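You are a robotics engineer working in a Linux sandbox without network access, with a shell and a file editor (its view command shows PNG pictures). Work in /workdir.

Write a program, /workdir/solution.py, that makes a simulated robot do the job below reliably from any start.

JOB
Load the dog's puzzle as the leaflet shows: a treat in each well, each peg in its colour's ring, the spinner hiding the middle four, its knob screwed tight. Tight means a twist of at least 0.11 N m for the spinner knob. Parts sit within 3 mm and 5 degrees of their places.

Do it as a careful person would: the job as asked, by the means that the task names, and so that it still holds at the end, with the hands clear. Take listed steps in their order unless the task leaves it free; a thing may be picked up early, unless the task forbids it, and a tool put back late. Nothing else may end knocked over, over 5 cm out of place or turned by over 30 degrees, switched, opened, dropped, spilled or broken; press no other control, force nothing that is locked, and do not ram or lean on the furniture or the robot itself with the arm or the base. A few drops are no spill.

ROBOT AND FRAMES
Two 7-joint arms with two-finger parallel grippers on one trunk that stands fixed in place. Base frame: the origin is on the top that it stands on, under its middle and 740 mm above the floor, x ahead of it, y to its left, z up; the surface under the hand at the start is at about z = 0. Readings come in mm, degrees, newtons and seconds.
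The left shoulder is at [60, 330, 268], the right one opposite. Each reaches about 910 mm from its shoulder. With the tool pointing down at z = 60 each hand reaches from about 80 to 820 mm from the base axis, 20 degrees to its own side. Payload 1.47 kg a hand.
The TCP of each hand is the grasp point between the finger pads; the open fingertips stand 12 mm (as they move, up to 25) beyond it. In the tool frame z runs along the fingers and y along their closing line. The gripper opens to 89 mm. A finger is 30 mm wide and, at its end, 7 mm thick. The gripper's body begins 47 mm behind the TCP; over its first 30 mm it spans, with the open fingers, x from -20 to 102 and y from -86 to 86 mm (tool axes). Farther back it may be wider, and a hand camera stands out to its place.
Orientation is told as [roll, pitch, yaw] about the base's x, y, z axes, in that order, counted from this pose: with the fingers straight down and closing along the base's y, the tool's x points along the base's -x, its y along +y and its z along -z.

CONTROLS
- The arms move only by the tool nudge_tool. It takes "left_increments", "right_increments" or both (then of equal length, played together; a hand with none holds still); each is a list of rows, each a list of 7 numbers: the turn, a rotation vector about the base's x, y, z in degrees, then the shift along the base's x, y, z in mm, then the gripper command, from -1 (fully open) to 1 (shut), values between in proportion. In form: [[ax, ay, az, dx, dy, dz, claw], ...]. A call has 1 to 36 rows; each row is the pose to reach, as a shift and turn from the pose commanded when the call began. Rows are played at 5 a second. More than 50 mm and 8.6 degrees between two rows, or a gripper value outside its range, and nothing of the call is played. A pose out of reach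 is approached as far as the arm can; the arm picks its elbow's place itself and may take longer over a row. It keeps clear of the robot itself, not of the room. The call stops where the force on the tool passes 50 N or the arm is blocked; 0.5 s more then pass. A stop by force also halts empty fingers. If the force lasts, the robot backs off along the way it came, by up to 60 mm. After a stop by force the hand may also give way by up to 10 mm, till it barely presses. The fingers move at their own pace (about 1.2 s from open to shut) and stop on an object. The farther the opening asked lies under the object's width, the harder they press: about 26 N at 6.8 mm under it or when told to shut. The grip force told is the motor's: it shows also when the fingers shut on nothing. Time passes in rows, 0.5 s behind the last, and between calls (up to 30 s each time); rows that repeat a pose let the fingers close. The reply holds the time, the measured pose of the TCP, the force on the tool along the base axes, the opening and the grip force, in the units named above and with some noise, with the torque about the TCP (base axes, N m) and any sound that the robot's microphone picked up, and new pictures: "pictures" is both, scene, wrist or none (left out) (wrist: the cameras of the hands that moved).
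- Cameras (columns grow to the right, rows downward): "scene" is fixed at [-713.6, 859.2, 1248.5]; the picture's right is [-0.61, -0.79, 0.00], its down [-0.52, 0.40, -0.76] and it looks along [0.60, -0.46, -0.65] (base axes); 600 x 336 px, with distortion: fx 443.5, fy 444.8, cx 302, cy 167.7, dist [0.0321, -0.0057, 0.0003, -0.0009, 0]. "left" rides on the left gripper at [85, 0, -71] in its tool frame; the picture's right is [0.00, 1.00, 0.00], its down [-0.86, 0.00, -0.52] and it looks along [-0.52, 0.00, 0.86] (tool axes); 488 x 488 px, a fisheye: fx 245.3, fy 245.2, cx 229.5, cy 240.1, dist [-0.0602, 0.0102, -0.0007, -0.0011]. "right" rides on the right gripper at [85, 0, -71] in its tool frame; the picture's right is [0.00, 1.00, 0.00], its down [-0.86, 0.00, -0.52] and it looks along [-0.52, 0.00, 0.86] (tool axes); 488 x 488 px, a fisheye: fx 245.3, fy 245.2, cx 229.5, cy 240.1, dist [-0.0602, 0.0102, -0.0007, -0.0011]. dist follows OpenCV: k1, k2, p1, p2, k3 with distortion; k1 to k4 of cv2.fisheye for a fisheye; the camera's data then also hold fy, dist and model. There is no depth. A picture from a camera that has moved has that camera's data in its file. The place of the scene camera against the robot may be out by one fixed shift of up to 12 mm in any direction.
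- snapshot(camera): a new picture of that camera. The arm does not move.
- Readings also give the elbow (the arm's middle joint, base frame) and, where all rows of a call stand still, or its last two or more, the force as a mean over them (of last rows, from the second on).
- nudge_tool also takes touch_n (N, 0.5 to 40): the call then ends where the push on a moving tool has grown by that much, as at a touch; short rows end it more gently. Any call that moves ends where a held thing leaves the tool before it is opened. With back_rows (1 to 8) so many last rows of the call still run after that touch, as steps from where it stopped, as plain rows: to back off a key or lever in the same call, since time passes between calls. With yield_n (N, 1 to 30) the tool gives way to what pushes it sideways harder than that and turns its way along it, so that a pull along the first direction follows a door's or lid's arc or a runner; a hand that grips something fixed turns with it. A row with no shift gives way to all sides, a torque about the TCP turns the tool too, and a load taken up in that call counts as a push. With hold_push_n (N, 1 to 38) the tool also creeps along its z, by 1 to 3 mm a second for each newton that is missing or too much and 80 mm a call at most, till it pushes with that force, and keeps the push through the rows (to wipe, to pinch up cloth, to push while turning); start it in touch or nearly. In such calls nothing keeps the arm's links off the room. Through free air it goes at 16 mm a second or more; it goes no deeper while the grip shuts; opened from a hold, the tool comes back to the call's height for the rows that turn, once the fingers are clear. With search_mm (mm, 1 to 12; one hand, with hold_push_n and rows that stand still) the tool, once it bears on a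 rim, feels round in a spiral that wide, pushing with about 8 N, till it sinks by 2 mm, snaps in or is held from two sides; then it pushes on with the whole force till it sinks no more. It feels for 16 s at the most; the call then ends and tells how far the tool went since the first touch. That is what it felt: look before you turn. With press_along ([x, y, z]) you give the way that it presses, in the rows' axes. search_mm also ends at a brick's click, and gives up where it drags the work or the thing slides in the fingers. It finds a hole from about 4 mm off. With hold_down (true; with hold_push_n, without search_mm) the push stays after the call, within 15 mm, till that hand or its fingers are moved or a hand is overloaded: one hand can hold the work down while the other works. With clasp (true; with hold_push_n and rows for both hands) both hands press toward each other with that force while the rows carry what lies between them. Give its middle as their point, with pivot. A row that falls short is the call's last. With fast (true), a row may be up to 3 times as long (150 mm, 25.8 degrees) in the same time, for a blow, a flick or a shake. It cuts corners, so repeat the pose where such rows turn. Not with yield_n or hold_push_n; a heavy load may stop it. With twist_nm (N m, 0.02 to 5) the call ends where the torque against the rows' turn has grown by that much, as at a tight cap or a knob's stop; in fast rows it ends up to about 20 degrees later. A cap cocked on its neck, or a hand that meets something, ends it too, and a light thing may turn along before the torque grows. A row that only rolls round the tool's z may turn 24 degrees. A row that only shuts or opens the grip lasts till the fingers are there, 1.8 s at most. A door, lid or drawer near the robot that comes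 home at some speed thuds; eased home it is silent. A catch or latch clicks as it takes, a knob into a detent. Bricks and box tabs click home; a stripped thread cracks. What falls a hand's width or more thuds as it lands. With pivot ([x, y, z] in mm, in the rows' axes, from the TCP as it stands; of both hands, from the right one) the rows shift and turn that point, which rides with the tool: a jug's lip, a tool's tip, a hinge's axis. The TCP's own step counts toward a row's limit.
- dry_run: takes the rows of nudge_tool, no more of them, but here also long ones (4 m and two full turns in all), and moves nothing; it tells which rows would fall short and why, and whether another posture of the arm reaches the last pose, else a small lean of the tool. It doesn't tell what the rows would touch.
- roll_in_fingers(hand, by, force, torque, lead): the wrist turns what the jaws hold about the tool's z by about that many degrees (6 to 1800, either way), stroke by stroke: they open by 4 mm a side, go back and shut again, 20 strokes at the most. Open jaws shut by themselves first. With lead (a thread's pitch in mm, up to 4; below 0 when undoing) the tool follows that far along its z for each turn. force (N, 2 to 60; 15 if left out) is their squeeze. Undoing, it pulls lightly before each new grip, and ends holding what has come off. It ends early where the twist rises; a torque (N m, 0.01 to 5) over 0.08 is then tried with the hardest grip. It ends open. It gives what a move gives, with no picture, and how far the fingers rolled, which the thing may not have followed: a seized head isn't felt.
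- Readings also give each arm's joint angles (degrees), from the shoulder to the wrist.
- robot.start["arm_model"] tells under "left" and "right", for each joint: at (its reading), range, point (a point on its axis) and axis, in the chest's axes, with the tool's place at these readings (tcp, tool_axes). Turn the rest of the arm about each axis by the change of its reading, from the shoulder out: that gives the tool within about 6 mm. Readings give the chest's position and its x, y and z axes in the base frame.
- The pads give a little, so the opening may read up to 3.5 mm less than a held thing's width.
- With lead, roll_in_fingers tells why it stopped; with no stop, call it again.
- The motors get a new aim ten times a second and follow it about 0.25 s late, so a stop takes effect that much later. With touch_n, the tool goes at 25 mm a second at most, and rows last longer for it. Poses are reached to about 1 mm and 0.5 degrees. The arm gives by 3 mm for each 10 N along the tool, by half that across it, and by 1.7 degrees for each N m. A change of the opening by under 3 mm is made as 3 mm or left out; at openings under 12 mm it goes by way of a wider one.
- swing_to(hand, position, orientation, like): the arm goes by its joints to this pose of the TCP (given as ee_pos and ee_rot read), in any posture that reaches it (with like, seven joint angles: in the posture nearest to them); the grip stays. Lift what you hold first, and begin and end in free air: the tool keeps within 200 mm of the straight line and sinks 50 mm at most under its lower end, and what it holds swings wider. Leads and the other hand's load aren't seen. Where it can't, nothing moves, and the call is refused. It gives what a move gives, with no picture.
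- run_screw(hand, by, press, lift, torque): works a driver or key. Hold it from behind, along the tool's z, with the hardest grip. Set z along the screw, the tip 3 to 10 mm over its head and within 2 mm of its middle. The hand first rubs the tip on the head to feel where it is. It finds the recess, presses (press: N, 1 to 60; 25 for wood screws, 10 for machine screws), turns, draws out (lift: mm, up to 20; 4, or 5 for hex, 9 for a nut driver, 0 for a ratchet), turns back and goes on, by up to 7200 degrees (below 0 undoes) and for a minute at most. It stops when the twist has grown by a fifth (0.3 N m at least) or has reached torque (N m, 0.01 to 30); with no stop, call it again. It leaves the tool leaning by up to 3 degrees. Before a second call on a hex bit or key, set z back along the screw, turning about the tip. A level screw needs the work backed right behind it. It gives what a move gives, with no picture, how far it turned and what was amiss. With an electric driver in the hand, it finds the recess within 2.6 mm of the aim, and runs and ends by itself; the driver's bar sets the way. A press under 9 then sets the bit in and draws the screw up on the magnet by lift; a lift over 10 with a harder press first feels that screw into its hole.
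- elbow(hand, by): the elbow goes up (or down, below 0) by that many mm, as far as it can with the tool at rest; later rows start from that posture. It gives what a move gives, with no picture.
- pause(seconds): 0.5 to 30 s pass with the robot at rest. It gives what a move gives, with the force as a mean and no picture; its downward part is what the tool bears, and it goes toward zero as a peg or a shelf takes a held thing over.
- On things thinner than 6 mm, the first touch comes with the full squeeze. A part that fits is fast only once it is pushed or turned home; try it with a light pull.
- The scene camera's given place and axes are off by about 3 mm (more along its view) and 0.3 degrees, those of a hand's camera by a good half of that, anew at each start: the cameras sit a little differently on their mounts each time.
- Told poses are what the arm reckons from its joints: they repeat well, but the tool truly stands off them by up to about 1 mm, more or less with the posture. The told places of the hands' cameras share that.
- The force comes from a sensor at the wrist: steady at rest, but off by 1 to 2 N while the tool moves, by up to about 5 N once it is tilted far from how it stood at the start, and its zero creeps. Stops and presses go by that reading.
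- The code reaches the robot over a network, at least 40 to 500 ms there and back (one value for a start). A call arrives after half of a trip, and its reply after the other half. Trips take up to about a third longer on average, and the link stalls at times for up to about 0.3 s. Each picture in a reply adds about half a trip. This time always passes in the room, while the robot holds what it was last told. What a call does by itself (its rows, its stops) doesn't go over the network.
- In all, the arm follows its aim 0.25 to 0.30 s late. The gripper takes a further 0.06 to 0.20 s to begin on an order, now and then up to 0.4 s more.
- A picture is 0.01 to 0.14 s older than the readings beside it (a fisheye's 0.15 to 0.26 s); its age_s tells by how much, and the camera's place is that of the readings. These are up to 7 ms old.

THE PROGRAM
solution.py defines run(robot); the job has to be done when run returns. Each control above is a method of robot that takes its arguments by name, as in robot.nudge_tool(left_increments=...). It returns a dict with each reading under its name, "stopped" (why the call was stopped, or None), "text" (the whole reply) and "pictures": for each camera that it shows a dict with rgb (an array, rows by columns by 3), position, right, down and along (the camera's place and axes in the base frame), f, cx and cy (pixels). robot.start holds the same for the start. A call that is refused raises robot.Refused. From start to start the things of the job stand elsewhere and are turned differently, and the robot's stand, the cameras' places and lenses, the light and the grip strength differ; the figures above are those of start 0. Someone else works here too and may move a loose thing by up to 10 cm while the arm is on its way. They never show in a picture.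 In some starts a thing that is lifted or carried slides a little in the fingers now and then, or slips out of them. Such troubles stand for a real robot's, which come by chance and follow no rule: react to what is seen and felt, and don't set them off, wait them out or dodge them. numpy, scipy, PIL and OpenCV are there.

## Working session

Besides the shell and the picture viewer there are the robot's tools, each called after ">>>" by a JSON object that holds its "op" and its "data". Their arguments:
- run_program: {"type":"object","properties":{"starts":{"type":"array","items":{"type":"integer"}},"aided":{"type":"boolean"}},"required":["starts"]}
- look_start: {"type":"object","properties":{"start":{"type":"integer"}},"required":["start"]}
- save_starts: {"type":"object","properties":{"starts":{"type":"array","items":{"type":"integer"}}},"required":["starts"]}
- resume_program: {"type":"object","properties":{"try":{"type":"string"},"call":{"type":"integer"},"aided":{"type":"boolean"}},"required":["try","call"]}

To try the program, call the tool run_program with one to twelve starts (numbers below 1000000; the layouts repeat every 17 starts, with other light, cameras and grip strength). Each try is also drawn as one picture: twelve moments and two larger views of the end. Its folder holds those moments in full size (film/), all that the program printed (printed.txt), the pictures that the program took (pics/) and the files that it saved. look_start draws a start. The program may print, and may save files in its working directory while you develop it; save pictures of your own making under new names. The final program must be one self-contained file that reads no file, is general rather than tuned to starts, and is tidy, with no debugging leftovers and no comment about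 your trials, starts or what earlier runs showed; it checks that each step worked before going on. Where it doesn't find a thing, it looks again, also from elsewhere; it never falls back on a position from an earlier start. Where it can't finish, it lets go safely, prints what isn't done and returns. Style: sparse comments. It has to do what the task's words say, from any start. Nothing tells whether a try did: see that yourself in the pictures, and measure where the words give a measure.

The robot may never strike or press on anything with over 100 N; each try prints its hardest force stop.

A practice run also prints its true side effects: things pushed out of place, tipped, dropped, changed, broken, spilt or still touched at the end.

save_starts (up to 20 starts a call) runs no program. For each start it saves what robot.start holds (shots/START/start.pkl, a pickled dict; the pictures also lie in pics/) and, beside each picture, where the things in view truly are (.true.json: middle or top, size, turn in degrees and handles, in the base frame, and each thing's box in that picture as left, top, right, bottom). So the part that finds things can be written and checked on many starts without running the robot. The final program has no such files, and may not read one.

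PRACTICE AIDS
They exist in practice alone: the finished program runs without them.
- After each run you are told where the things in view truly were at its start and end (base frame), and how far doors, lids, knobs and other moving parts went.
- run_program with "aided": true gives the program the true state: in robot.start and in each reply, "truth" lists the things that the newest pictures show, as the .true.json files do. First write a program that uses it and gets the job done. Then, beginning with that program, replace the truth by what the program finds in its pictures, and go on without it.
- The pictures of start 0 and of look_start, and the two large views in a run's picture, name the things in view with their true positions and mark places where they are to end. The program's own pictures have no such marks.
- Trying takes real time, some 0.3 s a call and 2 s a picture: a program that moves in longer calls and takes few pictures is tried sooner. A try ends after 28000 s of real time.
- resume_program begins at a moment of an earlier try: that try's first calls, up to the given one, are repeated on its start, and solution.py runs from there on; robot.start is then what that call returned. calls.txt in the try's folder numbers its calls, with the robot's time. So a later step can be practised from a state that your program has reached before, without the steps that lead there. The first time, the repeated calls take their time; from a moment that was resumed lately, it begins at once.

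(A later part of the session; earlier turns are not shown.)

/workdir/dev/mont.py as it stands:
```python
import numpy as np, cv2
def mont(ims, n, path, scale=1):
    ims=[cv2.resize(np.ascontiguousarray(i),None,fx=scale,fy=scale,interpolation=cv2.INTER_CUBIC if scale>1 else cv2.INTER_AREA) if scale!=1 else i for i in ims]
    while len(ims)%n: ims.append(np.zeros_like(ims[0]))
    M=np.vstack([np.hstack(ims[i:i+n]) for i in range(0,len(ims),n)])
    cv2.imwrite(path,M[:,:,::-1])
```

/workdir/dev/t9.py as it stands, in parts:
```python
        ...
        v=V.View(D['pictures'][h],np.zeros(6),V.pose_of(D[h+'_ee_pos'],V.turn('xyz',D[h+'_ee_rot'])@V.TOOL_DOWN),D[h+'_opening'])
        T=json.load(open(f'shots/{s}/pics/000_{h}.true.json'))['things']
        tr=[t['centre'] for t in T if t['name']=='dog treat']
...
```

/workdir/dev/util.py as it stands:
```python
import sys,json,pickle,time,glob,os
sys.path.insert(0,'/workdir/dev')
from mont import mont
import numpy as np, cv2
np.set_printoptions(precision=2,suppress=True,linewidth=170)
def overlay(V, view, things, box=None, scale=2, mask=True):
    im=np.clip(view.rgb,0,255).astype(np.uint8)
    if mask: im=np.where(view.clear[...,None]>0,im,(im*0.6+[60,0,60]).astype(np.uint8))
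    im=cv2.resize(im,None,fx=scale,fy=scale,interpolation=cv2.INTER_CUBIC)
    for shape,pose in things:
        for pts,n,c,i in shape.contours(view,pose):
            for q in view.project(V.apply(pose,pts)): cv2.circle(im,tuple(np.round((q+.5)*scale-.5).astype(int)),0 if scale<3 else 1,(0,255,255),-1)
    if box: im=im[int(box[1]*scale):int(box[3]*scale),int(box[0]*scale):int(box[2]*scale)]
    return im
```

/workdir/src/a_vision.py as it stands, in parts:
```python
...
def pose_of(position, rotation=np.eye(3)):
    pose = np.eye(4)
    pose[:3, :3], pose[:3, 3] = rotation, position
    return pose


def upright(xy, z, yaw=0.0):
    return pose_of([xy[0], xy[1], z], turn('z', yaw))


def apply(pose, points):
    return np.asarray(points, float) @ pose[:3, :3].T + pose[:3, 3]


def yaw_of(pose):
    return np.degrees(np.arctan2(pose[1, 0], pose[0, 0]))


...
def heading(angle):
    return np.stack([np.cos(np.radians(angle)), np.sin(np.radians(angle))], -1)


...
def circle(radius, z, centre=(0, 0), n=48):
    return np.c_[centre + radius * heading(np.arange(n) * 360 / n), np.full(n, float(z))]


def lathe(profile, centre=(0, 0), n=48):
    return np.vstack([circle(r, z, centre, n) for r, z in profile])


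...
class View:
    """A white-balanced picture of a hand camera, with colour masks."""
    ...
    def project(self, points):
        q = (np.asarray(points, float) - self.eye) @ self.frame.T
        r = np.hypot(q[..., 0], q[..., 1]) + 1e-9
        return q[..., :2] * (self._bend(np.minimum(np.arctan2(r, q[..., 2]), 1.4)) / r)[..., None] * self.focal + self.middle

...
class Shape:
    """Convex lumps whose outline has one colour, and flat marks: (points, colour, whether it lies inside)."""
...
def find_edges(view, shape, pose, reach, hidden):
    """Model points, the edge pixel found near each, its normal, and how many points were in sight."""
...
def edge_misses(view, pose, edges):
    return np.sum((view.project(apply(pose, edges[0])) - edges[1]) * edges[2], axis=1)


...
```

>>> {"op": "resume_program", "data": {"try": "006_start9", "call": 169}}

```text
start 9: the program ran to its end; ended at 466 s after 74 calls; force stops 0; side effects: none; picture: runs/007_start9/film.png
truly, at the start (base frame, mm): dog puzzle board middle [333.0, -16.0, 39.0], turned -95.0 degrees; dog treat middle [317.0, 446.0, 12.0], turned -115.0 degrees; dog treat middle [290.0, 397.0, 12.0], turned -115.0 degrees; dog treat middle [270.0, 343.0, 12.0], turned -115.0 degrees; dog treat middle [241.0, 291.0, 12.0], turned -115.0 degrees; dog treat middle [369.0, 420.0, 12.0], turned -115.0 degrees; dog treat middle [343.0, 371.0, 12.0], turned -115.0 degrees; dog treat middle [322.0, 320.0, 12.0], turned -115.0 degrees; dog treat middle [295.0, 268.0, 12.0], turned -115.0 degrees; puzzle peg middle [422.0, -257.0, 26.0], turned -172.0 degrees; puzzle peg middle [252.0, -238.0, 26.0], turned 44.0 degrees; puzzle peg middle [320.0, -406.0, 26.0], turned -54.0 degrees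; puzzle peg middle [504.0, -160.0, 26.0], turned -132.0 degrees; clover spinner middle [536.0, 376.0, 14.0], turned 177.0 degrees; spinner knob middle [528.0, -296.0, 10.0], turned 5.0 degrees; treat tin middle [306.0, 357.0, 5.0], turned -115.0 degrees
truly, at the end (base frame, mm): dog puzzle board middle [333.0, -15.0, 39.0], turned -95.0 degrees; dog treat middle [364.0, -51.0, 16.0], turned -130.0 degrees; dog treat middle [290.0, 397.0, 12.0], turned -115.0 degrees; dog treat middle [270.0, 343.0, 12.0], turned -115.0 degrees; dog treat middle [241.0, 291.0, 12.0], turned -115.0 degrees; dog treat middle [304.0, 19.0, 16.0], turned -44.0 degrees; dog treat middle [299.0, -47.0, 16.0], turned -107.0 degrees; dog treat middle [370.0, 14.0, 16.0], turned 165.0 degrees; dog treat middle [295.0, 268.0, 12.0], turned -115.0 degrees; puzzle peg middle [422.0, -257.0, 26.0], turned -172.0 degrees; puzzle peg middle [252.0, -238.0, 26.0], turned 44.0 degrees; puzzle peg middle [320.0, -406.0, 26.0], turned -54.0 degrees; puzzle peg middle [504.0, -160.0, 26.0], turned -132.0 degrees; clover spinner middle [334.0, -16.0, 50.0], turned 85.0 degrees; spinner knob middle [333.0, -15.0, 75.0], turned 55.0 degrees; treat tin middle [306.0, 357.0, 5.0], turned -115.0 degrees
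.5, 134.7, 1.7, 49.4, 128.2]
[0.05 2.   0.19] cmd [-3.06  4.5   7.92] err [ 0.06 -0.3  -0.12] [0.0, 0.2, 100.1] [29.0, -4.0, 20.6, 134.5, 1.6, 49.4, 128.4]
[-0.63 -0.38 -1.09] cmd [-3.69  4.12  6.83] err [ 0.09 -0.72  0.07] [0.0, 0.2, 100.1] [29.0, -4.1, 20.6, 134.8, 1.7, 49.2, 128.4]
[-1.28  0.63  0.58] cmd [-4.97  4.75  7.41] err [ 0.57 -0.45 -0.51] [0.0, 0.2, 100.1] [29.0, -4.1, 20.7, 134.7, 1.7, 49.2, 128.5]
[ 0. -0.  0.] cmd [-4.97  4.75  7.41] err [ 0.57 -0.55 -0.51] [0.0, 0.2, 100.1] [29.0, -4.1, 20.7, 134.7, 1.7, 49.2, 128.5]
[-0.86  4.72 -1.3 ] cmd [-5.83  9.47  6.12] err [-0.07 -0.87 -0.52] [0.0, 0.2, 100.1] [29.3, -3.5, 21.0, 134.3, 1.4, 49.1, 129.2]
[-2.21  0.75  3.09] cmd [-8.04 10.22  9.21] err [ 0.04 -0.72  0.19] [0.0, 0.2, 100.1] [29.4, -4.0, 21.2, 134.2, 1.7, 49.7, 129.3]
[ 0.48 -1.76 -4.02] cmd [-7.55  8.47  5.19] err [ 0.45 -0.77 -0.09] [0.0, 0.2, 100.1] [29.3, -3.7, 21.1, 134.6, 1.5, 49.0, 129.2]
[-4.2   1.51  2.97] cmd [-11.76   9.97   8.16] err [ 0.06 -0.67 -0.16] [0.0, 0.2, 100.1] [29.6, -4.4, 21.4, 134.8, 1.9, 49.4, 129.6]
[-0. -0.  0.] cmd [-11.76   9.97   8.16] err [ 0.16 -0.67 -0.16] [0.0, 0.2, 100.1] [29.6, -4.4, 21.4, 134.8, 1.9, 49.4, 129.5]
[-3.84 -2.14  1.86] cmd [-15.6    7.83  10.02] err [ 0.1  -0.83  0.08] [0.0, 0.2, 100.1] [29.7, -5.5, 21.4, 135.5, 2.4, 49.8, 129.4]
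[-6.75  1.16 -1.74] cmd [-22.35   8.99   8.27] err [ 0.25 -0.49 -0.47] [0.0, 0.2, 100.1] [30.1, -5.8, 21.9, 136.2, 2.6, 49.3, 130.1]
[ 0.33 -0.23  0.61] cmd [-22.02   8.77   8.88] err [0.02 0.03 0.22] [0.0, 0.2, 100.1] [30.1, -5.9, 21.9, 136.1, 2.7, 49.5, 130.0]
[ 2.08 -2.28  4.26] cmd [-19.94   6.49  13.14] err [ 0.04 -0.19 -0.04] [-0.1, 0.2, 100.1] [29.9, -6.5, 21.6, 135.9, 2.9, 50.2, 129.4]
[0. 0. 0.] cmd [-19.94   6.49  13.14] err [-0.06 -0.29 -0.24] [0.0, 0.2, 100.1] [29.9, -6.4, 21.6, 135.9, 2.8, 50.2, 129.4]
[2.36 2.53 0.23] cmd [-17.58   9.02  13.37] err [-0.02 -0.72 -0.57] [0.0, 0.2, 100.1] [29.8, -5.7, 21.6, 135.2, 2.5, 50.3, 129.6]
[-4.28 -0.41 -2.31] cmd [-21.86   8.62  11.06] err [ 0.36 -0.82 -0.06] [0.0, 0.2, 100.1] [30.0, -6.2, 21.8, 136.0, 2.8, 49.9, 129.8]
[-4.27  0.78 -1.71] cmd [-26.12   9.39   9.36] err [ 0.32 -0.59  0.24] [0.0, 0.2, 100.1] [30.2, -6.4, 22.1, 136.5, 2.9, 49.6, 130.2]
[-3.09 -3.13  0.81] cmd [-29.21   6.26  10.16] err [ 0.41 -0.56  0.24] [0.0, 0.2, 100.1] [30.3, -7.3, 22.1, 137.3, 3.4, 49.7, 129.9]
[ 0.  0. -0.] cmd [-29.21   6.26  10.16] err [ 0.41 -0.56  0.14] [0.0, 0.2, 100.1] [30.3, -7.3, 22.1, 137.3, 3.4, 49.7, 129.9]
```

```bash
cd /workdir; cut -c1-200 runs/007_start9/printed.txt
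```

```text
s 378.7 [334.1, -15.2, 94.1] [-0.1, 0.3, 168.8] [0.1, -0.1, 0.7] [0.01, 0.03, 0.0] 45.9 0.1 the twist at the wrist rose to the torque asked for [('right_mean force', [-0.08, -0.16, 0.69])]
grip 380.6 [334.1, -15.2, 94.1] [-0.1, 0.3, 168.8] [0.0, -0.1, 0.8] [0.0, 0.02, 0.0] 30.8 27.8 None [('right_mean force', [-0.06, -0.22, 0.8])]
turn 381.8 [334.1, -15.2, 94.1] [-0.1, 0.3, 167.9] [0.0, -0.7, 0.7] [0.04, 0.0, 0.19] 30.8 27.9 None []
turn 382.9 [334.1, -15.2, 94.1] [-0.1, 0.3, 166.4] [-0.1, -0.5, 0.8] [0.02, 0.0, 0.2] 30.8 28.4 None []
turn 384.1 [334.1, -15.2, 94.1] [-0.1, 0.3, 164.9] [-0.2, -0.4, 0.8] [0.01, -0.04, 0.2] 30.8 27.8 None []
turn 385.2 [334.1, -15.2, 94.1] [-0.1, 0.3, 163.4] [-0.1, -0.4, 0.7] [0.0, -0.01, 0.2] 30.8 27.7 None []
turn 386.4 [334.1, -15.2, 94.1] [-0.1, 0.3, 161.9] [0.0, -0.5, 0.8] [0.01, 0.0, 0.2] 30.8 28.8 None []
turn 387.5 [334.0, -15.2, 94.1] [-0.1, 0.3, 161.0] [0.5, -0.6, 0.6] [0.0, 0.04, 0.53] 30.8 27.9 None []
turn 388.7 [334.0, -15.2, 94.1] [-0.1, 0.3, 159.4] [0.2, -0.8, 0.9] [0.0, 0.01, 0.59] 30.8 27.8 None []
turn 389.9 [333.9, -15.2, 94.1] [-0.1, 0.3, 157.9] [-0.2, -1.0, 1.1] [0.0, -0.01, 0.61] 31.1 27.9 None []
turn 391.0 [333.8, -15.1, 94.1] [-0.1, 0.4, 156.2] [0.1, -0.2, 0.6] [-0.01, 0.0, 0.48] 31.1 28.2 None []
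turn 392.2 [333.7, -15.1, 94.0] [-0.3, 0.4, 155.0] [-0.6, -0.7, 1.0] [0.02, -0.06, 0.45] 31.1 27.8 None []
turn 393.5 [333.8, -15.1, 94.0] [0.0, 0.4, 153.4] [0.0, -0.6, 1.1] [-0.05, 0.04, 0.43] 31.6 28.2 None []
turn 394.6 [333.7, -15.0, 94.0] [0.1, 0.3, 151.7] [-0.1, -0.6, 1.0] [0.02, -0.01, 0.43] 31.6 27.7 None []
turn 395.9 [333.6, -15.0, 94.0] [0.2, 0.3, 150.4] [-0.1, -0.4, 0.8] [0.01, -0.01, 0.4] 31.6 27.7 None []
turn 397.1 [333.6, -15.0, 93.9] [0.0, 0.3, 148.7] [-1.9, 1.5, 0.8] [0.02, 0.02, 0.34] 31.9 28.6 None []
turn4 398.2 [333.9, -15.2, 93.9] [0.0, 0.3, 144.6] [0.1, -0.7, 0.8] [-0.01, 0.01, 0.31] 31.9 27.8 None []
turn4 399.4 [333.8, -15.1, 93.9] [0.0, 0.3, 140.3] [-0.2, -0.1, 0.5] [0.01, 0.01, 0.2] 31.9 28.2 None []
turn4 400.6 [333.8, -15.1, 93.9] [0.1, 0.3, 136.3] [-0.2, -0.2, 0.8] [-0.02, -0.02, 0.19] 31.6 28.2 None []
turn4 401.7 [333.8, -15.1, 93.9] [0.1, 0.3, 132.1] [-0.2, -0.2, 0.9] [-0.01, 0.01, 0.08] 31.1 27.9 None []
turn4 402.9 [333.7, -14.9, 93.9] [0.1, 0.3, 128.7] [-0.9, -0.3, 0.9] [0.06, -0.03, 0.29] 30.8 28.1 None []
turn4 404.1 [333.8, -15.2, 93.9] [0.1, 0.3, 124.9] [0.0, -1.5, 1.1] [0.04, -0.01, 0.52] 31.1 28.2 None []
turn4 405.2 [333.6, -14.9, 93.8] [0.1, 0.2, 121.1] [-1.6, 1.2, 0.6] [0.05, 0.03, 0.52] 31.6 27.1 None []
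turn4 406.4 [334.0, -15.6, 93.8] [0.1, 0.2, 116.8] [-0.2, -1.3, 0.7] [0.0, 0.04, 0.35] 31.6 27.9 None []
turn4 407.5 [333.8, -15.3, 93.8] [0.1, 0.2, 112.8] [-0.4, 0.0, 0.6] [0.02, -0.01, 0.34] 31.6 28.3 None []
turn4 408.7 [333.8, -15.3, 93.8] [0.0, 0.2, 108.6] [-0.3, -0.5, 0.8] [0.02, 0.0, 0.38] 31.6 27.6 None []
turn4 409.9 [333.7, -15.2, 93.7] [-0.1, 0.2, 104.9] [0.3, 0.0, 0.5] [0.01, 0.04, 0.36] 31.6 28.3 None []
turn4 411.0 [333.7, -15.1, 93.7] [0.0, 0.2, 100.6] [-0.2, -0.4, 0.9] [0.01, 0.0, 0.26] 31.9 27.9 None []
t: 411.0
left_ee_pos: [320.3, 450.2, 259.8]
left_ee_rot: [-0.3, -0.1, 44.7]
left_force: [-0.2, 0.2, -0.1]
left_ft_torque: [-0.02, -0.05, -0.01]
left_opening: 44.0
left_gripper_force: 0.2
left_joint angles: [29.4, -53.0, -39.3, 142.9, -30.4, 83.5, -128.5]
left_elbow: [-106.1, 462.0, 476.9]
right_ee_pos: [333.7, -15.1, 93.7]
right_ee_rot: [0.0, 0.2, 100.6]
right_force: [-0.2, -0.4, 0.9]
right_ft_torque: [0.01, 0.0, 0.26]
right_opening: 31.9
right_gripper_force: 27.9
right_joint angles: [28.9, 2.8, 20.2, 138.4, -1.8, 39.1, 129.8]
right_elbow: [106.9, -282.9, 558.0]
right joints allow a turn about the tool's z of: [40.0, -300.0]
chest position: [0.1, -0.1, 268.1]
chest axes: [[1.0, 0.0, 0.0], [0.0, 1.0, 0.0], [0.0, 0.0, 1.0]]
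open 412.6 [333.7, -15.1, 93.7] [0.0, 0.2, 100.1] [-0.1, -0.3, 0.6] [0.03, 0.0, 0.0] 44.8 0.0 None [('right_mean force', [0.0, -0.29, 0.68])]
up 413.8 [333.9, -14.9, 144.4] [-0.1, 0.2, 100.1] [-0.2, -0.1, 0.5] [0.0, -0.01, 0.0] 44.8 0.0 None []
[ 0.04 -0.04  0.19] cmd [ 0.04 -0.04  0.19] err [-0.14  0.04 -0.69] [0.0, 0.2, 100.1] [28.7, -3.4, 20.3, 135.4, 1.3, 48.0, 127.9]
[ 0.03 -0.16  0.11] cmd [ 0.07 -0.2   0.3 ] err [-0.17  0.2  -0.7 ] [0.0, 0.2, 100.1] [28.7, -3.4, 20.3, 135.4, 1.3, 48.0, 127.9]
[ 0.39  0.28 -0.21] cmd [0.46 0.08 0.09] err [-0.56 -0.08 -0.49] [0.0, 0.2, 100.1] [28.7, -3.4, 20.3, 135.4, 1.3, 48.0, 127.9]
[-0.38 -0.19  0.01] cmd [ 0.08 -0.1   0.1 ] err [-0.18  0.1  -0.5 ] [0.0, 0.2, 100.1] [28.7, -3.4, 20.3, 135.4, 1.3, 48.0, 127.9]
[-0. -0. -0.] cmd [ 0.08 -0.1   0.1 ] err [-0.18  0.1  -0.5 ] [0.0, 0.2, 100.1] [28.7, -3.4, 20.3, 135.4, 1.3, 48.0, 127.9]
[-0.22 -0.16 -0.09] cmd [-0.14 -0.27  0.01] err [ 0.04  0.27 -0.51] [0.0, 0.2, 100.1] [28.7, -3.4, 20.3, 135.4, 1.3, 48.0, 127.9]
[ 0.12  0.31 -0.04] cmd [-0.02  0.05 -0.03] err [-0.08 -0.05 -0.37] [0.0, 0.2, 100.1] [28.7, -3.4, 20.3, 135.4, 1.3, 48.0, 127.9]
[ 0.41 -0.2   0.11] cmd [ 0.39 -0.15  0.07] err [ 0.41 -0.75 -0.27] [0.0, 0.2, 100.1] [28.6, -3.4, 20.2, 135.4, 1.3, 48.0, 127.8]
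[ 0.27  0.03 -0.22] cmd [ 0.67 -0.13 -0.15] err [ 0.03 -0.67 -0.05] [0.0, 0.2, 100.1] [28.6, -3.4, 20.2, 135.4, 1.3, 48.0, 127.8]
[-0. -0.  0.] cmd [ 0.67 -0.13 -0.15] err [ 0.03 -0.67 -0.05] [0.0, 0.2, 100.1] [28.6, -3.4, 20.2, 135.4, 1.3, 48.0, 127.8]
[-0.3  -0.06 -0.05] cmd [ 0.36 -0.19 -0.2 ] err [ 0.34 -0.61 -0.  ] [0.0, 0.2, 100.1] [28.6, -3.4, 20.2, 135.4, 1.3, 48.0, 127.8]
[0.16 0.06 0.11] cmd [ 0.52 -0.12 -0.09] err [ 0.18 -0.68 -0.11] [0.0, 0.2, 100.1] [28.6, -3.4, 20.2, 135.4, 1.3, 48.0, 127.8]
[-0.2  -0.04  0.24] cmd [ 0.33 -0.16  0.14] err [ 0.37 -0.64 -0.34] [0.0, 0.2, 100.1] [28.6, -3.4, 20.2, 135.4, 1.3, 48.0, 127.8]
[ 0.45 -0.38  0.45] cmd [ 0.78 -0.54  0.6 ] err [ 0.02 -0.16  0.1 ] [0.0, 0.2, 100.1] [28.6, -3.5, 20.2, 135.3, 1.4, 48.1, 127.8]
[0. 0. 0.] cmd [ 0.78 -0.54  0.6 ] err [-0.08 -0.16  0.  ] [0.0, 0.2, 100.1] [28.6, -3.5, 20.2, 135.3, 1.4, 48.1, 127.8]
[-0.31  1.46  1.96] cmd [0.46 0.92 2.56] err [ 0.34 -0.12  0.14] [0.0, 0.2, 100.1] [28.7, -3.5, 20.2, 134.9, 1.4, 48.5, 127.9]
[1.8  1.32 0.36] cmd [2.26 2.23 2.92] err [ 0.04 -0.03 -0.22] [0.0, 0.2, 100.1] [28.7, -3.1, 20.3, 134.5, 1.2, 48.5, 128.0]
[-1.21 -0.    0.66] cmd [1.06 2.23 3.57] err [ 0.44 -0.93 -0.17] [0.0, 0.2, 100.1] [28.7, -3.4, 20.2, 134.7, 1.3, 48.7, 127.9]
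[-1.29  0.4   0.43] cmd [-0.23  2.62  4.  ] err [-0.27 -0.72  0.5 ] [0.0, 0.2, 100.1] [28.8, -3.7, 20.4, 134.8, 1.5, 48.8, 128.1]
[ 0. -0. -0.] cmd [-0.23  2.62  4.  ] err [-0.17 -0.72  0.5 ] [0.0, 0.2, 100.1] [28.8, -3.7, 20.4, 134.8, 1.5, 48.8, 128.1]
[-0.44 -1.17  1.74] cmd [-0.67  1.45  5.74] err [ 0.37 -0.75 -0.24] [0.0, 0.2, 100.1] [28.7, -4.0, 20.3, 134.9, 1.6, 49.0, 127.9]
[-0.5   0.33 -0.26] cmd [-1.16  1.78  5.48] err [-0.24  0.02  0.22] [0.0, 0.2, 100.1] [28.8, -4.0, 20.4, 134.8, 1.6, 49.0, 128.0]
[1.58 1.32 0.63] cmd [0.42 3.1  6.12] err [-0.12 -0.4  -0.62] [0.0, 0.2, 100.1] [28.8, -3.6, 20.4, 134.4, 1.4, 49.1, 128.1]
[-2.2   0.05  0.68] cmd [-1.78  3.16  6.8 ] err [ 0.08 -0.36  0.1 ] [0.0, 0.2, 100.1] [28.9, -4.0, 20.5, 134.6, 1.6, 49.2, 128.1]
[ 0. -0.  0.] cmd [-1.78  3.16  6.8 ] err [ 0.18 -0.46 -0.  ] [0.0, 0.2, 100.1] [28.8, -4.0, 20.5, 134.6, 1.6, 49.2, 128.1]
[-1.32 -0.66  0.94] cmd [-3.1   2.49  7.74] err [ 0.3   0.01 -0.04] [0.0, 0.2, 100.1] [28.9, -4.3, 20.5, 134.7, 1.7, 49.4, 128.2]
[0.05 2.   0.19] cmd [-3.06  4.5   7.92] err [ 0.06 -0.3  -0.12] [0.0, 0.2, 100.1] [29.0, -4.0, 20.6, 134.5, 1.6, 49.4, 128.4]
[-0.63 -0.38 -1.09] cmd [-3.69  4.12  6.83] err [ 0.09 -0.72  0.07] [0.0, 0.2, 100.1] [29.0, -4.1, 20.6, 134.8, 1.7, 49.2, 128.4]
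[-1.28  0.63  0.58] cmd [-4.97  4.75  7.41] err [ 0.57 -0.45 -0.51] [0.0, 0.2, 100.1] [29.0, -4.1, 20.7, 134.7, 1.7, 49.2, 128.5]
[ 0. -0.  0.] cmd [-4.97  4.75  7.41] err [ 0.57 -0.55 -0.51] [0.0, 0.2, 100.1] [29.0, -4.1, 20.7, 134.7, 1.7, 49.2, 128.5]
[-0.86  4.72 -1.3 ] cmd [-5.83  9.47  6.12] err [-0.07 -0.87 -0.52] [0.0, 0.2, 100.1] [29.3, -3.5, 21.0, 134.3, 1.4, 49.1, 129.2]
[-2.21  0.75  3.09] cmd [-8.04 10.22  9.21] err [ 0.04 -0.72  0.19] [0.0, 0.2, 100.1] [29.4, -4.0, 21.2, 134.2, 1.7, 49.7, 129.3]
[ 0.48 -1.76 -4.02] cmd [-7.55  8.47  5.19] err [ 0.45 -0.77 -0.09] [0.0, 0.2, 100.1] [29.3, -3.7, 21.1, 134.6, 1.5, 49.0, 129.2]
[-4.2   1.51  2.97] cmd [-11.76   9.97   8.16] err [ 0.06 -0.67 -0.16] [0.0, 0.2, 100.1] [29.6, -4.4, 21.4, 134.8, 1.9, 49.4, 129.6]
[-0. -0.  0.] cmd [-11.76   9.97   8.16] err [ 0.16 -0.67 -0.16] [0.0, 0.2, 100.1] [29.6, -4.4, 21.4, 134.8, 1.9, 49.4, 129.5]
[-3.84 -2.14  1.86] cmd [-15.6    7.83  10.02] err [ 0.1  -0.83  0.08] [0.0, 0.2, 100.1] [29.7, -5.5, 21.4, 135.5, 2.4, 49.8, 129.4]
[-6.75  1.16 -1.74] cmd [-22.35   8.99   8.27] err [ 0.25 -0.49 -0.47] [0.0, 0.2, 100.1] [30.1, -5.8, 21.9, 136.2, 2.6, 49.3, 130.1]
[ 0.33 -0.23  0.61] cmd [-22.02   8.77   8.88] err [0.02 0.03 0.22] [0.0, 0.2, 100.1] [30.1, -5.9, 21.9, 136.1, 2.7, 49.5, 130.0]
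[ 2.08 -2.28  4.26] cmd [-19.94   6.49  13.14] err [ 0.04 -0.19 -0.04] [-0.1, 0.2, 100.1] [29.9, -6.5, 21.6, 135.9, 2.9, 50.2, 129.4]
[0. 0. 0.] cmd [-19.94   6.49  13.14] err [-0.06 -0.29 -0.24] [0.0, 0.2, 100.1] [29.9, -6.4, 21.6, 135.9, 2.8, 50.2, 129.4]
[2.36 2.53 0.23] cmd [-17.58   9.02  13.37] err [-0.02 -0.72 -0.57] [0.0, 0.2, 100.1] [29.8, -5.7, 21.6, 135.2, 2.5, 50.3, 129.6]
[-4.28 -0.41 -2.31] cmd [-21.86   8.62  11.06] err [ 0.36 -0.82 -0.06] [0.0, 0.2, 100.1] [30.0, -6.2, 21.8, 136.0, 2.8, 49.9, 129.8]
[-4.27  0.78 -1.71] cmd [-26.12   9.39   9.36] err [ 0.32 -0.59  0.24] [0.0, 0.2, 100.1] [30.2, -6.4, 22.1, 136.5, 2.9, 49.6, 130.2]
[-3.09 -3.13  0.81] cmd [-29.21   6.26  10.16] err [ 0.41 -0.56  0.24] [0.0, 0.2, 100.1] [30.3, -7.3, 22.1, 137.3, 3.4, 49.7, 129.9]
[ 0.  0. -0.] cmd [-29.21   6.26  10.16] err [ 0.41 -0.56  0.14] [0.0, 0.2, 100.1] [30.3, -7.3, 22.1, 137.3, 3.4, 49.7, 129.9]
```

```bash
cd /workdir && cat runs/006_start9/pics/144_left.json; echo; cat runs/006_start9/pics/000_left.json; echo; grep -c snapshot runs/006_start9/calls.txt; ls runs/006_start9/pics/*.png | wc -l; cat > dev/lp.py <<'EOF'
from util import *
sys.path.insert(0,'/workdir/src'); import a_vision as V
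from PIL import Image
def pic(path):
    J=json.load(open(path.replace('.png','.json')))
    return J, np.array(Image.open(path).convert('RGB'))
EOF
```

```text
{"position": [411.2, 13.2, 215.6], "right": [0.3221, -0.9467, -0.0012], "down": [-0.8117, -0.2769, 0.5142], "along": [-0.4872, -0.1647, -0.8577], "f": 245.3, "cx": 229.5, "cy": 240.1, "fy": 245.2, "dist": [-0.0602, 0.0102, -0.0007, -0.0011], "model": "fisheye", "age_s": 0.23}
{"position": [316.0, 230.2, 398.9], "right": [-0.0006, 1.0, 0.0014], "down": [0.8555, -0.0002, 0.5178], "along": [0.5178, 0.0016, -0.8555], "f": 245.3, "cx": 229.5, "cy": 240.1, "fy": 245.2, "dist": [-0.0602, 0.0102, -0.0007, -0.0011], "model": "fisheye", "age_s": 0.217}
96
99
```

```bash
cd /workdir && cat > dev/lp.py <<'EOF'
from util import *
sys.path.insert(0,'/workdir/src'); import a_vision as V
from PIL import Image
CAM=np.array([[0,1,0],[-0.8555,0,-0.5178],[-0.5178,0,0.8555]])
def view_of(path, mount=np.zeros(6), opening=40., V=V):
    J=json.load(open(path.replace('.png','.json')))
    J['rgb']=np.array(Image.open(path).convert('RGB'))
    A=np.array([J['right'],J['down'],J['along']]); u,_,vt=np.linalg.svd(A.T@CAM); R=u@vt
    tool=V.pose_of(np.array(J['position'])-R@[85,0,-71],R)
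    return V.View(J,np.array(mount,float),tool,opening)
def snaps(run):
    """call number -> picture path"""
    calls=[l.split() for l in open(f'/workdir/runs/{run}/calls.txt')]
    ns=[int(c[0]) for c in calls if c[-1]=='snapshot']
    ps=[p for p in sorted(glob.glob(f'/workdir/runs/{run}/pics/*.png'),key=lambda p:int(os.path.basename(p).split('_')[0])) if not os.path.basename(p).startswith('000')]
    assert len(ns)==len(ps),(len(ns),len(ps))
    return dict(zip(ns,ps))
EOF
cat > dev/t10.py <<'EOF'
from lp import *
S=snaps('006_start9'); print(list(S))
ML=[1.38,-0.65,-0.8,.18,.12,.14]; MR=[-0.77,1.14,-1.06,-.1,-.04,.02]
ims=[]
for n,m,w,k,p in [(145,MR,56,'knob',V.upright((529.73,-295.99),0,5.5)),(150,MR,31.6,'knob',V.upright((530.42,-295.27),0,8.4)),(155,MR,31.6,'knob',V.upright((334.78,-16.8),82.4,92.4)),(172,MR,42,'knob',V.upright((335,-15.2),65.5,62)),
   (112,ML,56,'spinner',V.upright((534.78,376.31),0,-2.9)),(119,ML,29.7,'spinner',V.upright((534.95,376.23),0,1.7)),(124,ML,29.7,'spinner',V.upright((333.11,-13.58),83.4,-95.4)),(131,ML,44,'spinner',V.upright((332.6,-14.9),36,-95.4))]:
    v=view_of(S[n],m,w); c=v.project(V.apply(p,[0,0,10])); h=55 if k=='knob' else 165
    x0,y0=int(np.clip(c[0]-h,0,488-2*h)),int(np.clip(c[1]-h,0,488-2*h))
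    im=overlay(V,v,[(V.SHAPES[k],p)],(x0,y0,x0+2*h,y0+2*h),scale=440/(2*h),mask=False)
    if k=='knob': im=np.clip((im/255.)**0.55*255,0,255).astype(np.uint8)
    ims.append(cv2.resize(im,(440,440)))
mont(ims,4,'/tmp/m.png')
EOF
python3 dev/t10.py
```

```text
[3, 6, 9, 11, 13, 15, 18, 20, 24, 28, 30, 37, 40, 42, 46, 49, 51, 59, 62, 64, 68, 71, 73, 81, 84, 86, 90, 97, 99, 107, 110, 112, 119, 122, 124, 131, 134, 136, 138, 140, 143, 145, 150, 153, 155, 160, 166, 172, 176, 178, 182, 185, 187, 193, 196, 198, 202, 205, 207, 215, 218, 220, 225, 228, 230, 238, 241, 243, 247, 250, 252, 258, 262, 264, 269, 272, 274, 278, 281, 283, 289, 293, 295, 303, 306, 308, 312, 315, 317, 325, 328, 330, 334, 337, 339, 347]
```

View /tmp/m.png

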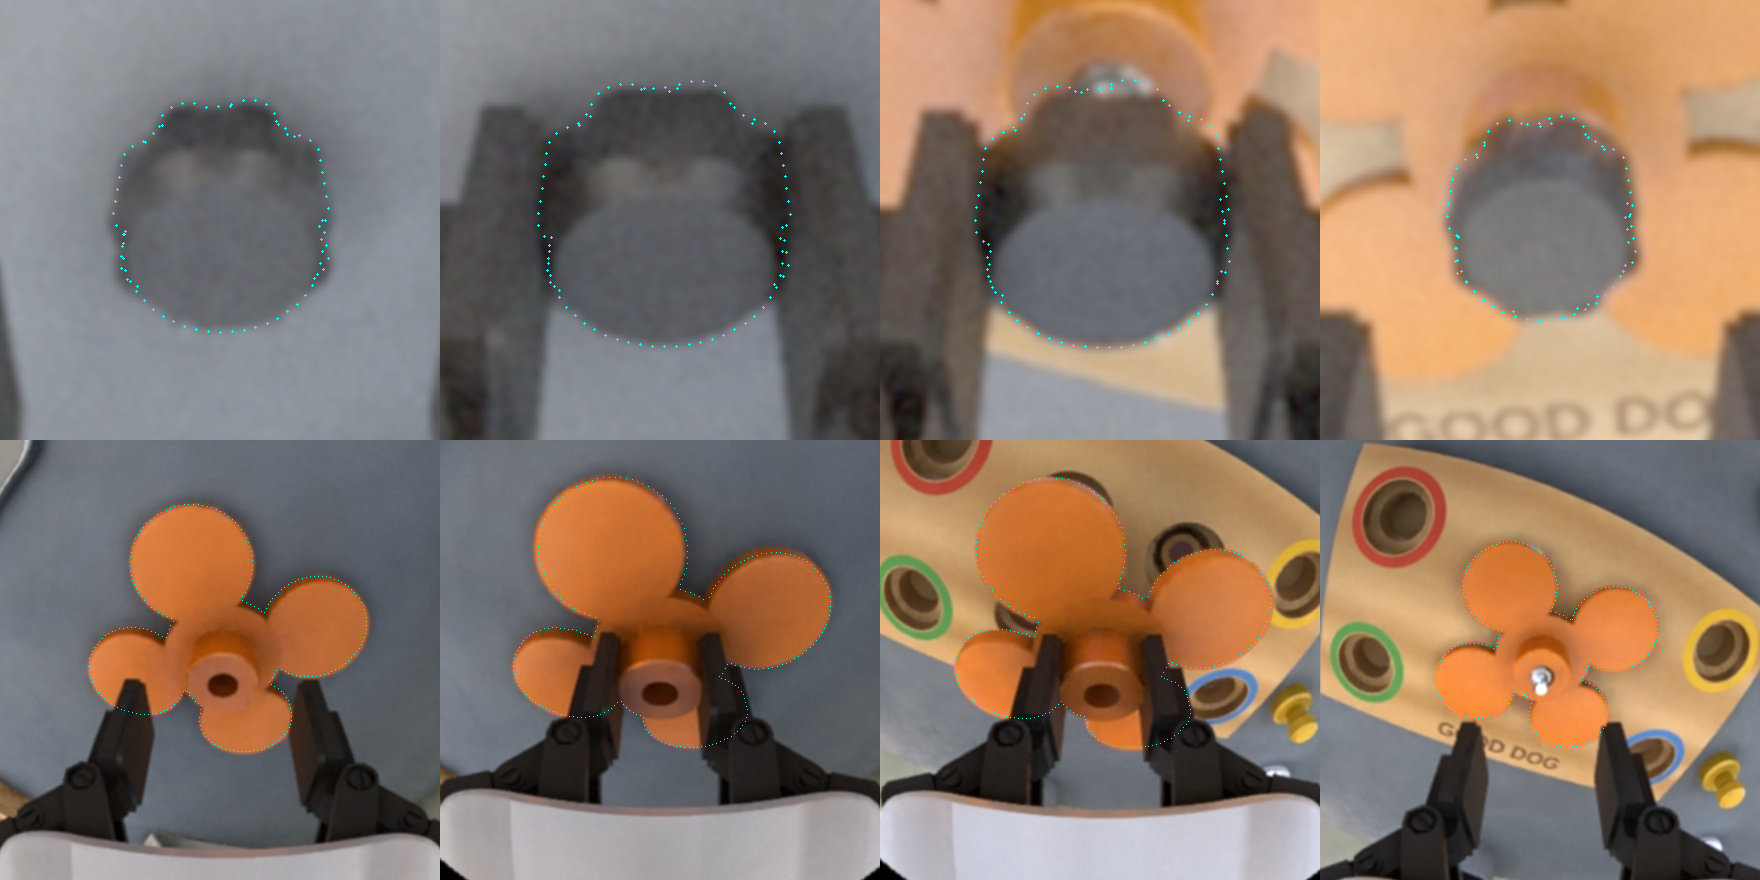

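```bash
cd /workdir && cat > dev/t11.py <<'EOF'
from lp import *
from scipy.optimize import minimize
S=snaps('006_start9')
ML=[1.38,-0.65,-0.8,.18,.12,.14]; MR=[-0.77,1.14,-1.06,-.1,-.04,.02]
def score(shape,data,spin):
    tot=0; out=[]
    for v,p,sp in data:
        q,m=V.fit(shape,p,[v],sp,(4,2,2))
        e=V.find_edges(v,shape,q,2,np.zeros(v.clear.shape)); r=V.edge_misses(v,q,e)
        tot+=np.mean(np.minimum(r*r,2.))+ 1.0*(1-len(r)/max(e[3],1)); out.append((q[:3,3].round(2),round(V.yaw_of(q),1),round(m,2),round(float(np.median(r)),2)))
    return tot,out
sp=(3,3,0,0,0,5)
D=[(view_of(S[n],ML,w),p,sp) for n,w,p in [(110,56,V.upright((534.78,376.31),0,-2.9)),(112,56,V.upright((534.78,376.31),0,-2.9)),(122,30,V.upright((331.33,-13.71),109.7,-93.8)),(124,29.7,V.upright((333.11,-13.58),83.4,-95.4)),(131,44,V.upright((332.6,-14.9),36,-95.4))]]
def spinner(x):
    return V.Shape([V.lathe([(x[0], 0), (x[0], x[2])], c*x[1]/32.9) for c in V.MIDDLE_WELLS] +[V.lathe([(x[3], 0), (x[3], x[2])]), V.lathe([(15.8, 6), (15.8, 26.5), (14.5, 27.5)])], 'orange')
x0=np.array([26,32.9,6,28.])
print(score(spinner(x0),D,1))
r=minimize(lambda x:score(spinner(x),D,1)[0],x0,method='Nelder-Mead',options=dict(maxfev=90,initial_simplex=np.vstack([x0,x0-np.eye(4)*.7])))
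print(r.x,score(spinner(r.x),D,1))
D=[(view_of(S[n],MR,w),p,sp) for n,w,p in [(143,56,V.upright((529.73,-295.99),0,5.5)),(145,56,V.upright((529.73,-295.99),0,5.5)),(150,31.6,V.upright((530.42,-295.27),0,8.4)),(153,31.6,V.upright((336.4,-17.32),116.1,90.7)),(155,31.6,V.upright((334.78,-16.8),82.4,92.4)),(172,42,V.upright((335,-15.2),65.5,62))]]
def knob(x):
    return V.Shape([V.lathe([(x[0], 0), (x[0], 18), (x[1], 19)])]+[V.lathe([(x[2], x[5]), (x[2], x[4]), (x[2]/2, x[4]+2)], x[3] * V.heading(45 * k), 16) for k in range(8)], 'dark')
x0=np.array([14,13.5,4.5,11.6,14,.5])
print(score(knob(x0),D,1))
x0=np.array([14.2,13.5,3,13,14,.5])
r=minimize(lambda x:score(knob(x),D,1)[0],x0,method='Nelder-Mead',options=dict(maxfev=130,initial_simplex=np.vstack([x0,x0+np.eye(6)*.7])))
print(r.x,score(knob(r.x),D,1))
ims=[]
for v,p,s in D:
    k=knob(r.x); p,_=V.fit(k,p,[v],s,(4,2,2)); c=v.project(V.apply(p,[0,0,10])); h=55
    x0,y0=int(np.clip(c[0]-h,0,488-2*h)),int(np.clip(c[1]-h,0,488-2*h))
    im=overlay(V,v,[(k,p)],(x0,y0,x0+2*h,y0+2*h),scale=4,mask=False)
    ims.append(np.clip((im/255.)**0.55*255,0,255).astype(np.uint8))
mont(ims,3,'/tmp/m.png')
EOF
time python3 dev/t11.py
```

```text
(np.float64(3.079644418391936), [(array([535.03, 376.13,   0.  ]), np.float64(-3.1), 0.88, -0.21), (array([534.73, 376.28,   0.  ]), np.float64(-2.9), 0.65, -0.35), (array([331.32, -13.63, 109.7 ]), np.float64(-93.7), 0.62, -0.24), (array([333.21, -13.63,  83.4 ]), np.float64(-95.3), 0.62, -0.27), (array([332.59, -14.88,  36.  ]), np.float64(-94.9), 0.87, -0.37)])
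[26.09 32.95  7.37 27.98] (np.float64(1.0902178600188515), [(array([534.8 , 376.72,  -0.  ]), np.float64(-3.0), 0.84, 0.09), (array([535.07, 376.48,   0.  ]), np.float64(-2.9), 0.94, -0.13), (array([331.22, -13.77, 109.7 ]), np.float64(-93.6), 0.94, -0.02), (array([333.09, -13.82,  83.4 ]), np.float64(-95.2), 0.9, -0.08), (array([332.9 , -14.97,  36.  ]), np.float64(-94.8), 0.91, 0.16)])
(np.float64(4.399609016178582), [(array([ 530.62, -296.24,    0.  ]), np.float64(6.4), 0.6, -0.53), (array([ 529.75, -295.97,   -0.  ]), np.float64(5.4), 0.63, 0.05), (array([ 530.35, -295.23,   -0.  ]), np.float64(8.7), 0.66, 0.34), (array([336.45, -18.3 , 116.1 ]), np.float64(88.5), 0.78, 0.29), (array([334.86, -17.14,  82.4 ]), np.float64(95.3), 0.5, -0.16), (array([335.08, -15.81,  65.5 ]), np.float64(63.2), 0.55, -0.39)])
[14.1  13.22  3.63 13.27 14.09  0.8 ] (np.float64(3.1337234695025398), [(array([ 530.32, -296.86,    0.  ]), np.float64(4.5), 0.82, -0.17), (array([ 529.94, -296.54,   -0.  ]), np.float64(4.8), 0.79, 0.08), (array([ 530.37, -295.43,   -0.  ]), np.float64(7.5), 0.66, 0.17), (array([336.6 , -18.31, 116.1 ]), np.float64(87.7), 0.73, 0.11), (array([335.2 , -16.91,  82.4 ]), np.float64(90.4), 0.55, -0.05), (array([334.43, -15.32,  65.5 ]), np.float64(61.6), 0.82, -0.05)])
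real	0m33.563s
user	0m33.633s
sys	0m0.124s
```

View /tmp/m.png

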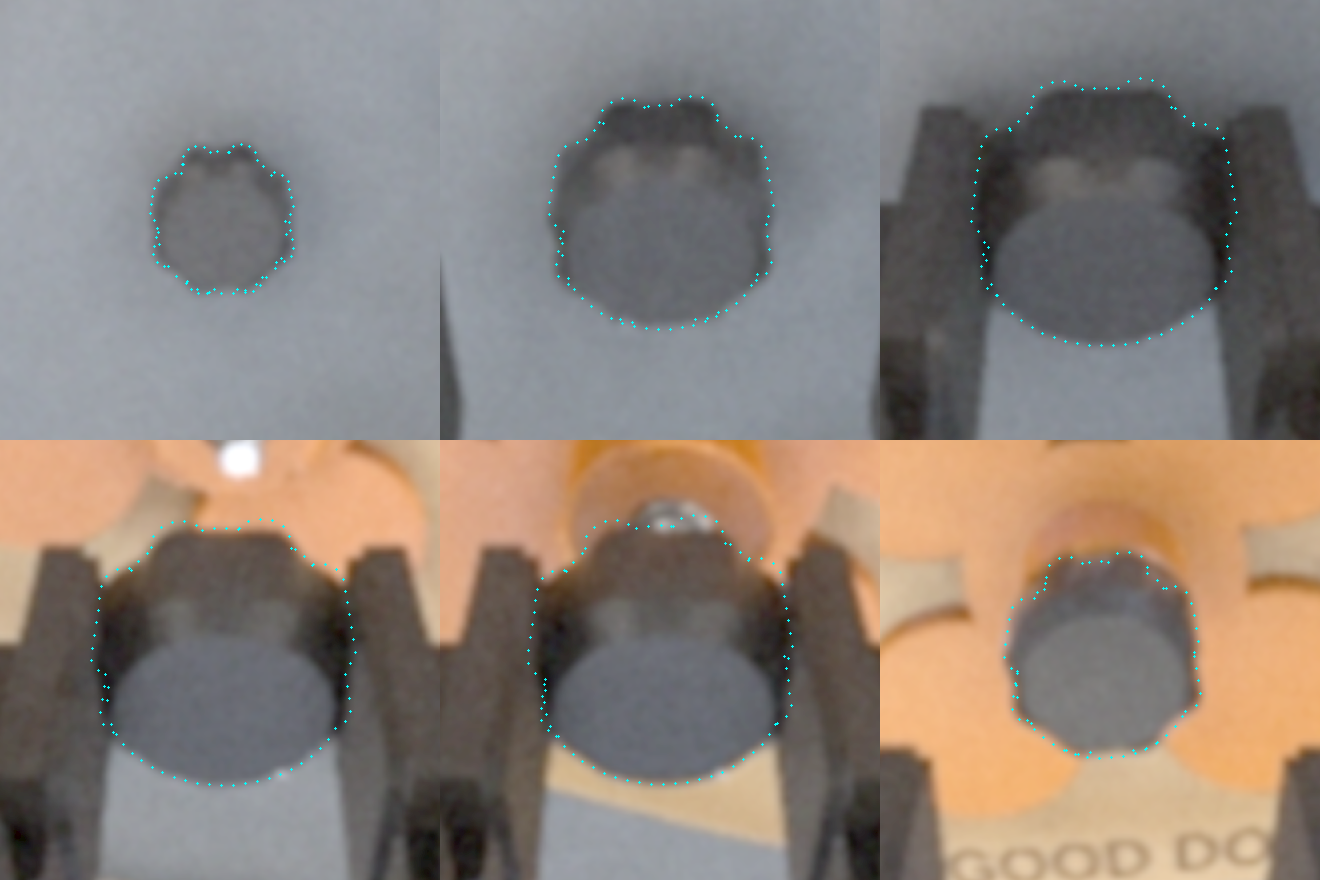

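```bash
cd /workdir && cat > dev/t12.py <<'EOF'
from util import *
sys.path.insert(0,'src'); import a_vision as V
import matplotlib; matplotlib.use('Agg')
import matplotlib.pyplot as plt
fig,ax=plt.subplots(5,4,figsize=(18,15)); ax=ax.ravel()
for s in range(17):
    T={}
    for h in('left','right','scene'):
        for t in json.load(open(f'shots/{s}/pics/000_{h}.true.json'))['things']: T[(t['name'],tuple(t['centre']))]=t
    a=ax[s]; a.set_aspect('equal'); a.set_xlim(700,-700); a.set_ylim(-50,800); a.set_title(s)
    for y in(330,-330):
        for r in(76,222,690): a.add_patch(plt.Circle((y,60),r,fill=False,color='gray',lw=.5))
    for t in T.values():
        c=t['centre']; P=V.apply(V.upright(c,0,t['yaw']),np.c_[V.SIGNS*t['size'][:2]/2,np.zeros(4)])
        n=t['name']; col='r' if 'treat' in n else 'b' if 'peg' in n else 'orange' if 'clover' in n else 'k' if 'knob' in n else 'brown' if 'board' in n else 'g'
        a.fill(P[:,1],P[:,0],fill=False,ec=col)
        if col=='g': a.text(c[1],c[0],n,fontsize=7)
plt.tight_layout(); plt.savefig('/tmp/m.png',dpi=85)
EOF
python3 dev/t12.py
```

```text
Traceback (most recent call last):
  File "/workdir/dev/t12.py", line 3, in <module>
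    import matplotlib; matplotlib.use('Agg')
    ^^^^^^^^^^^^^^^^^
ModuleNotFoundError: No module named 'matplotlib'
```

View /tmp/m.png

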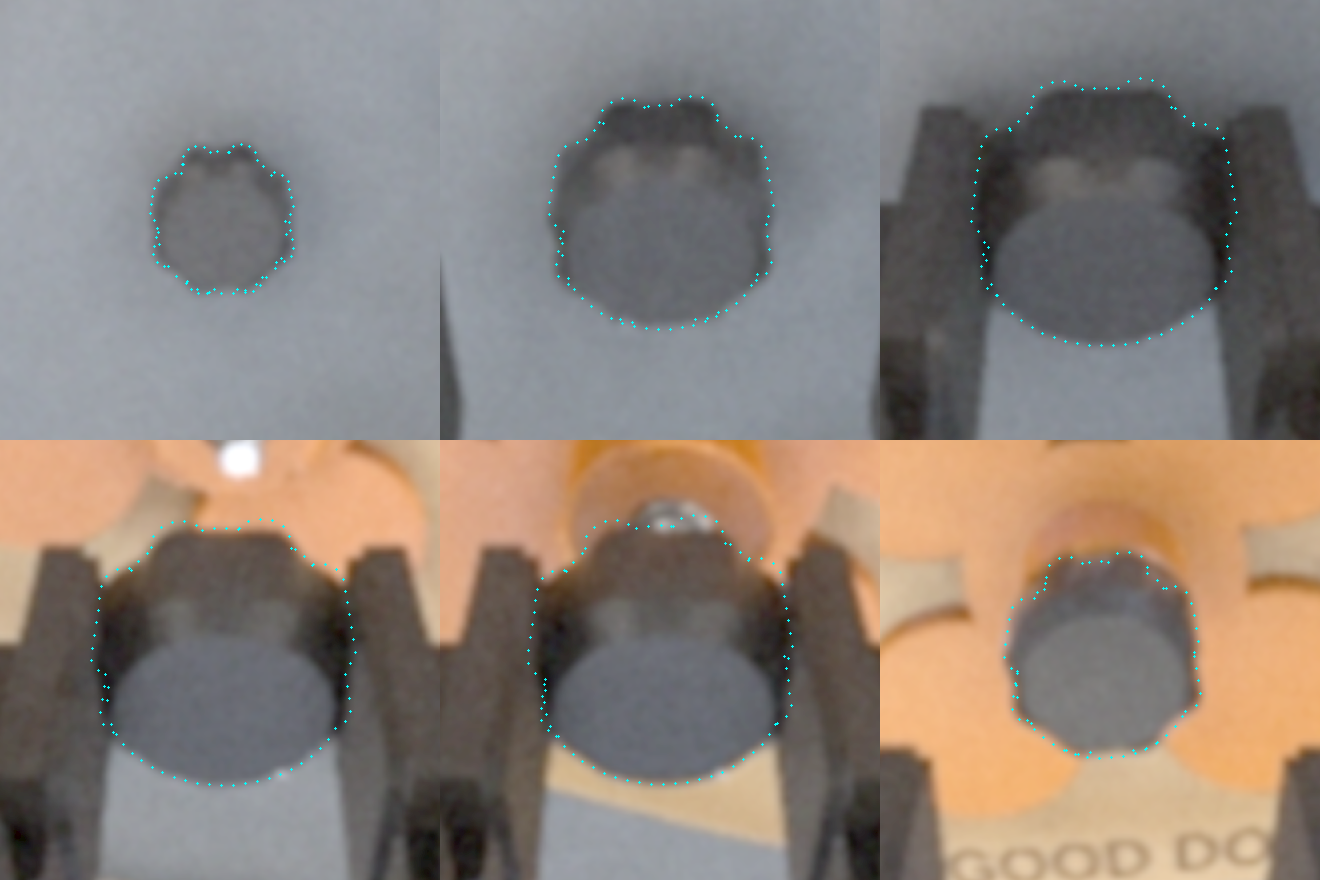

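```bash
cd /workdir && cat > dev/t12.py <<'EOF'
from util import *
sys.path.insert(0,'src'); import a_vision as V
ims=[]; k=0.29
def px(p): return (int((720-p[1])*k),int((830-p[0])*k))
for s in range(17):
    T={}
    for h in('left','right','scene'):
        for t in json.load(open(f'shots/{s}/pics/000_{h}.true.json'))['things']: T[(t['name'],tuple(t['centre']))]=t
    im=np.full((int(900*k),int(1440*k),3),255,np.uint8); cv2.putText(im,str(s),(4,16),0,.6,(0,0,0)); cv2.rectangle(im,(0,0),(im.shape[1]-1,im.shape[0]-1),(0,0,0))
    for y in(330,-330):
        for r in(76,222,690): cv2.circle(im,px((60,y)),int(r*k),(190,190,190))
    for t in T.values():
        c=t['centre']; P=V.apply(V.upright(c,0,t['yaw']),np.c_[V.SIGNS*t['size'][:2]/2,np.zeros(4)])
        n=t['name']; col=(255,0,0) if 'treat' in n else (0,0,255) if 'peg' in n else (255,140,0) if 'clover' in n else (0,0,0) if 'knob' in n else (120,70,0) if 'board' in n else (0,150,0)
        cv2.polylines(im,[np.array([px(p) for p in P])],True,col)
        if col==(0,150,0): cv2.putText(im,n,px(c),0,.3,(0,100,0))
    ims.append(im)
mont(ims,4,'/tmp/m.png')
EOF
python3 dev/t12.py
```

```text
(no output)
```

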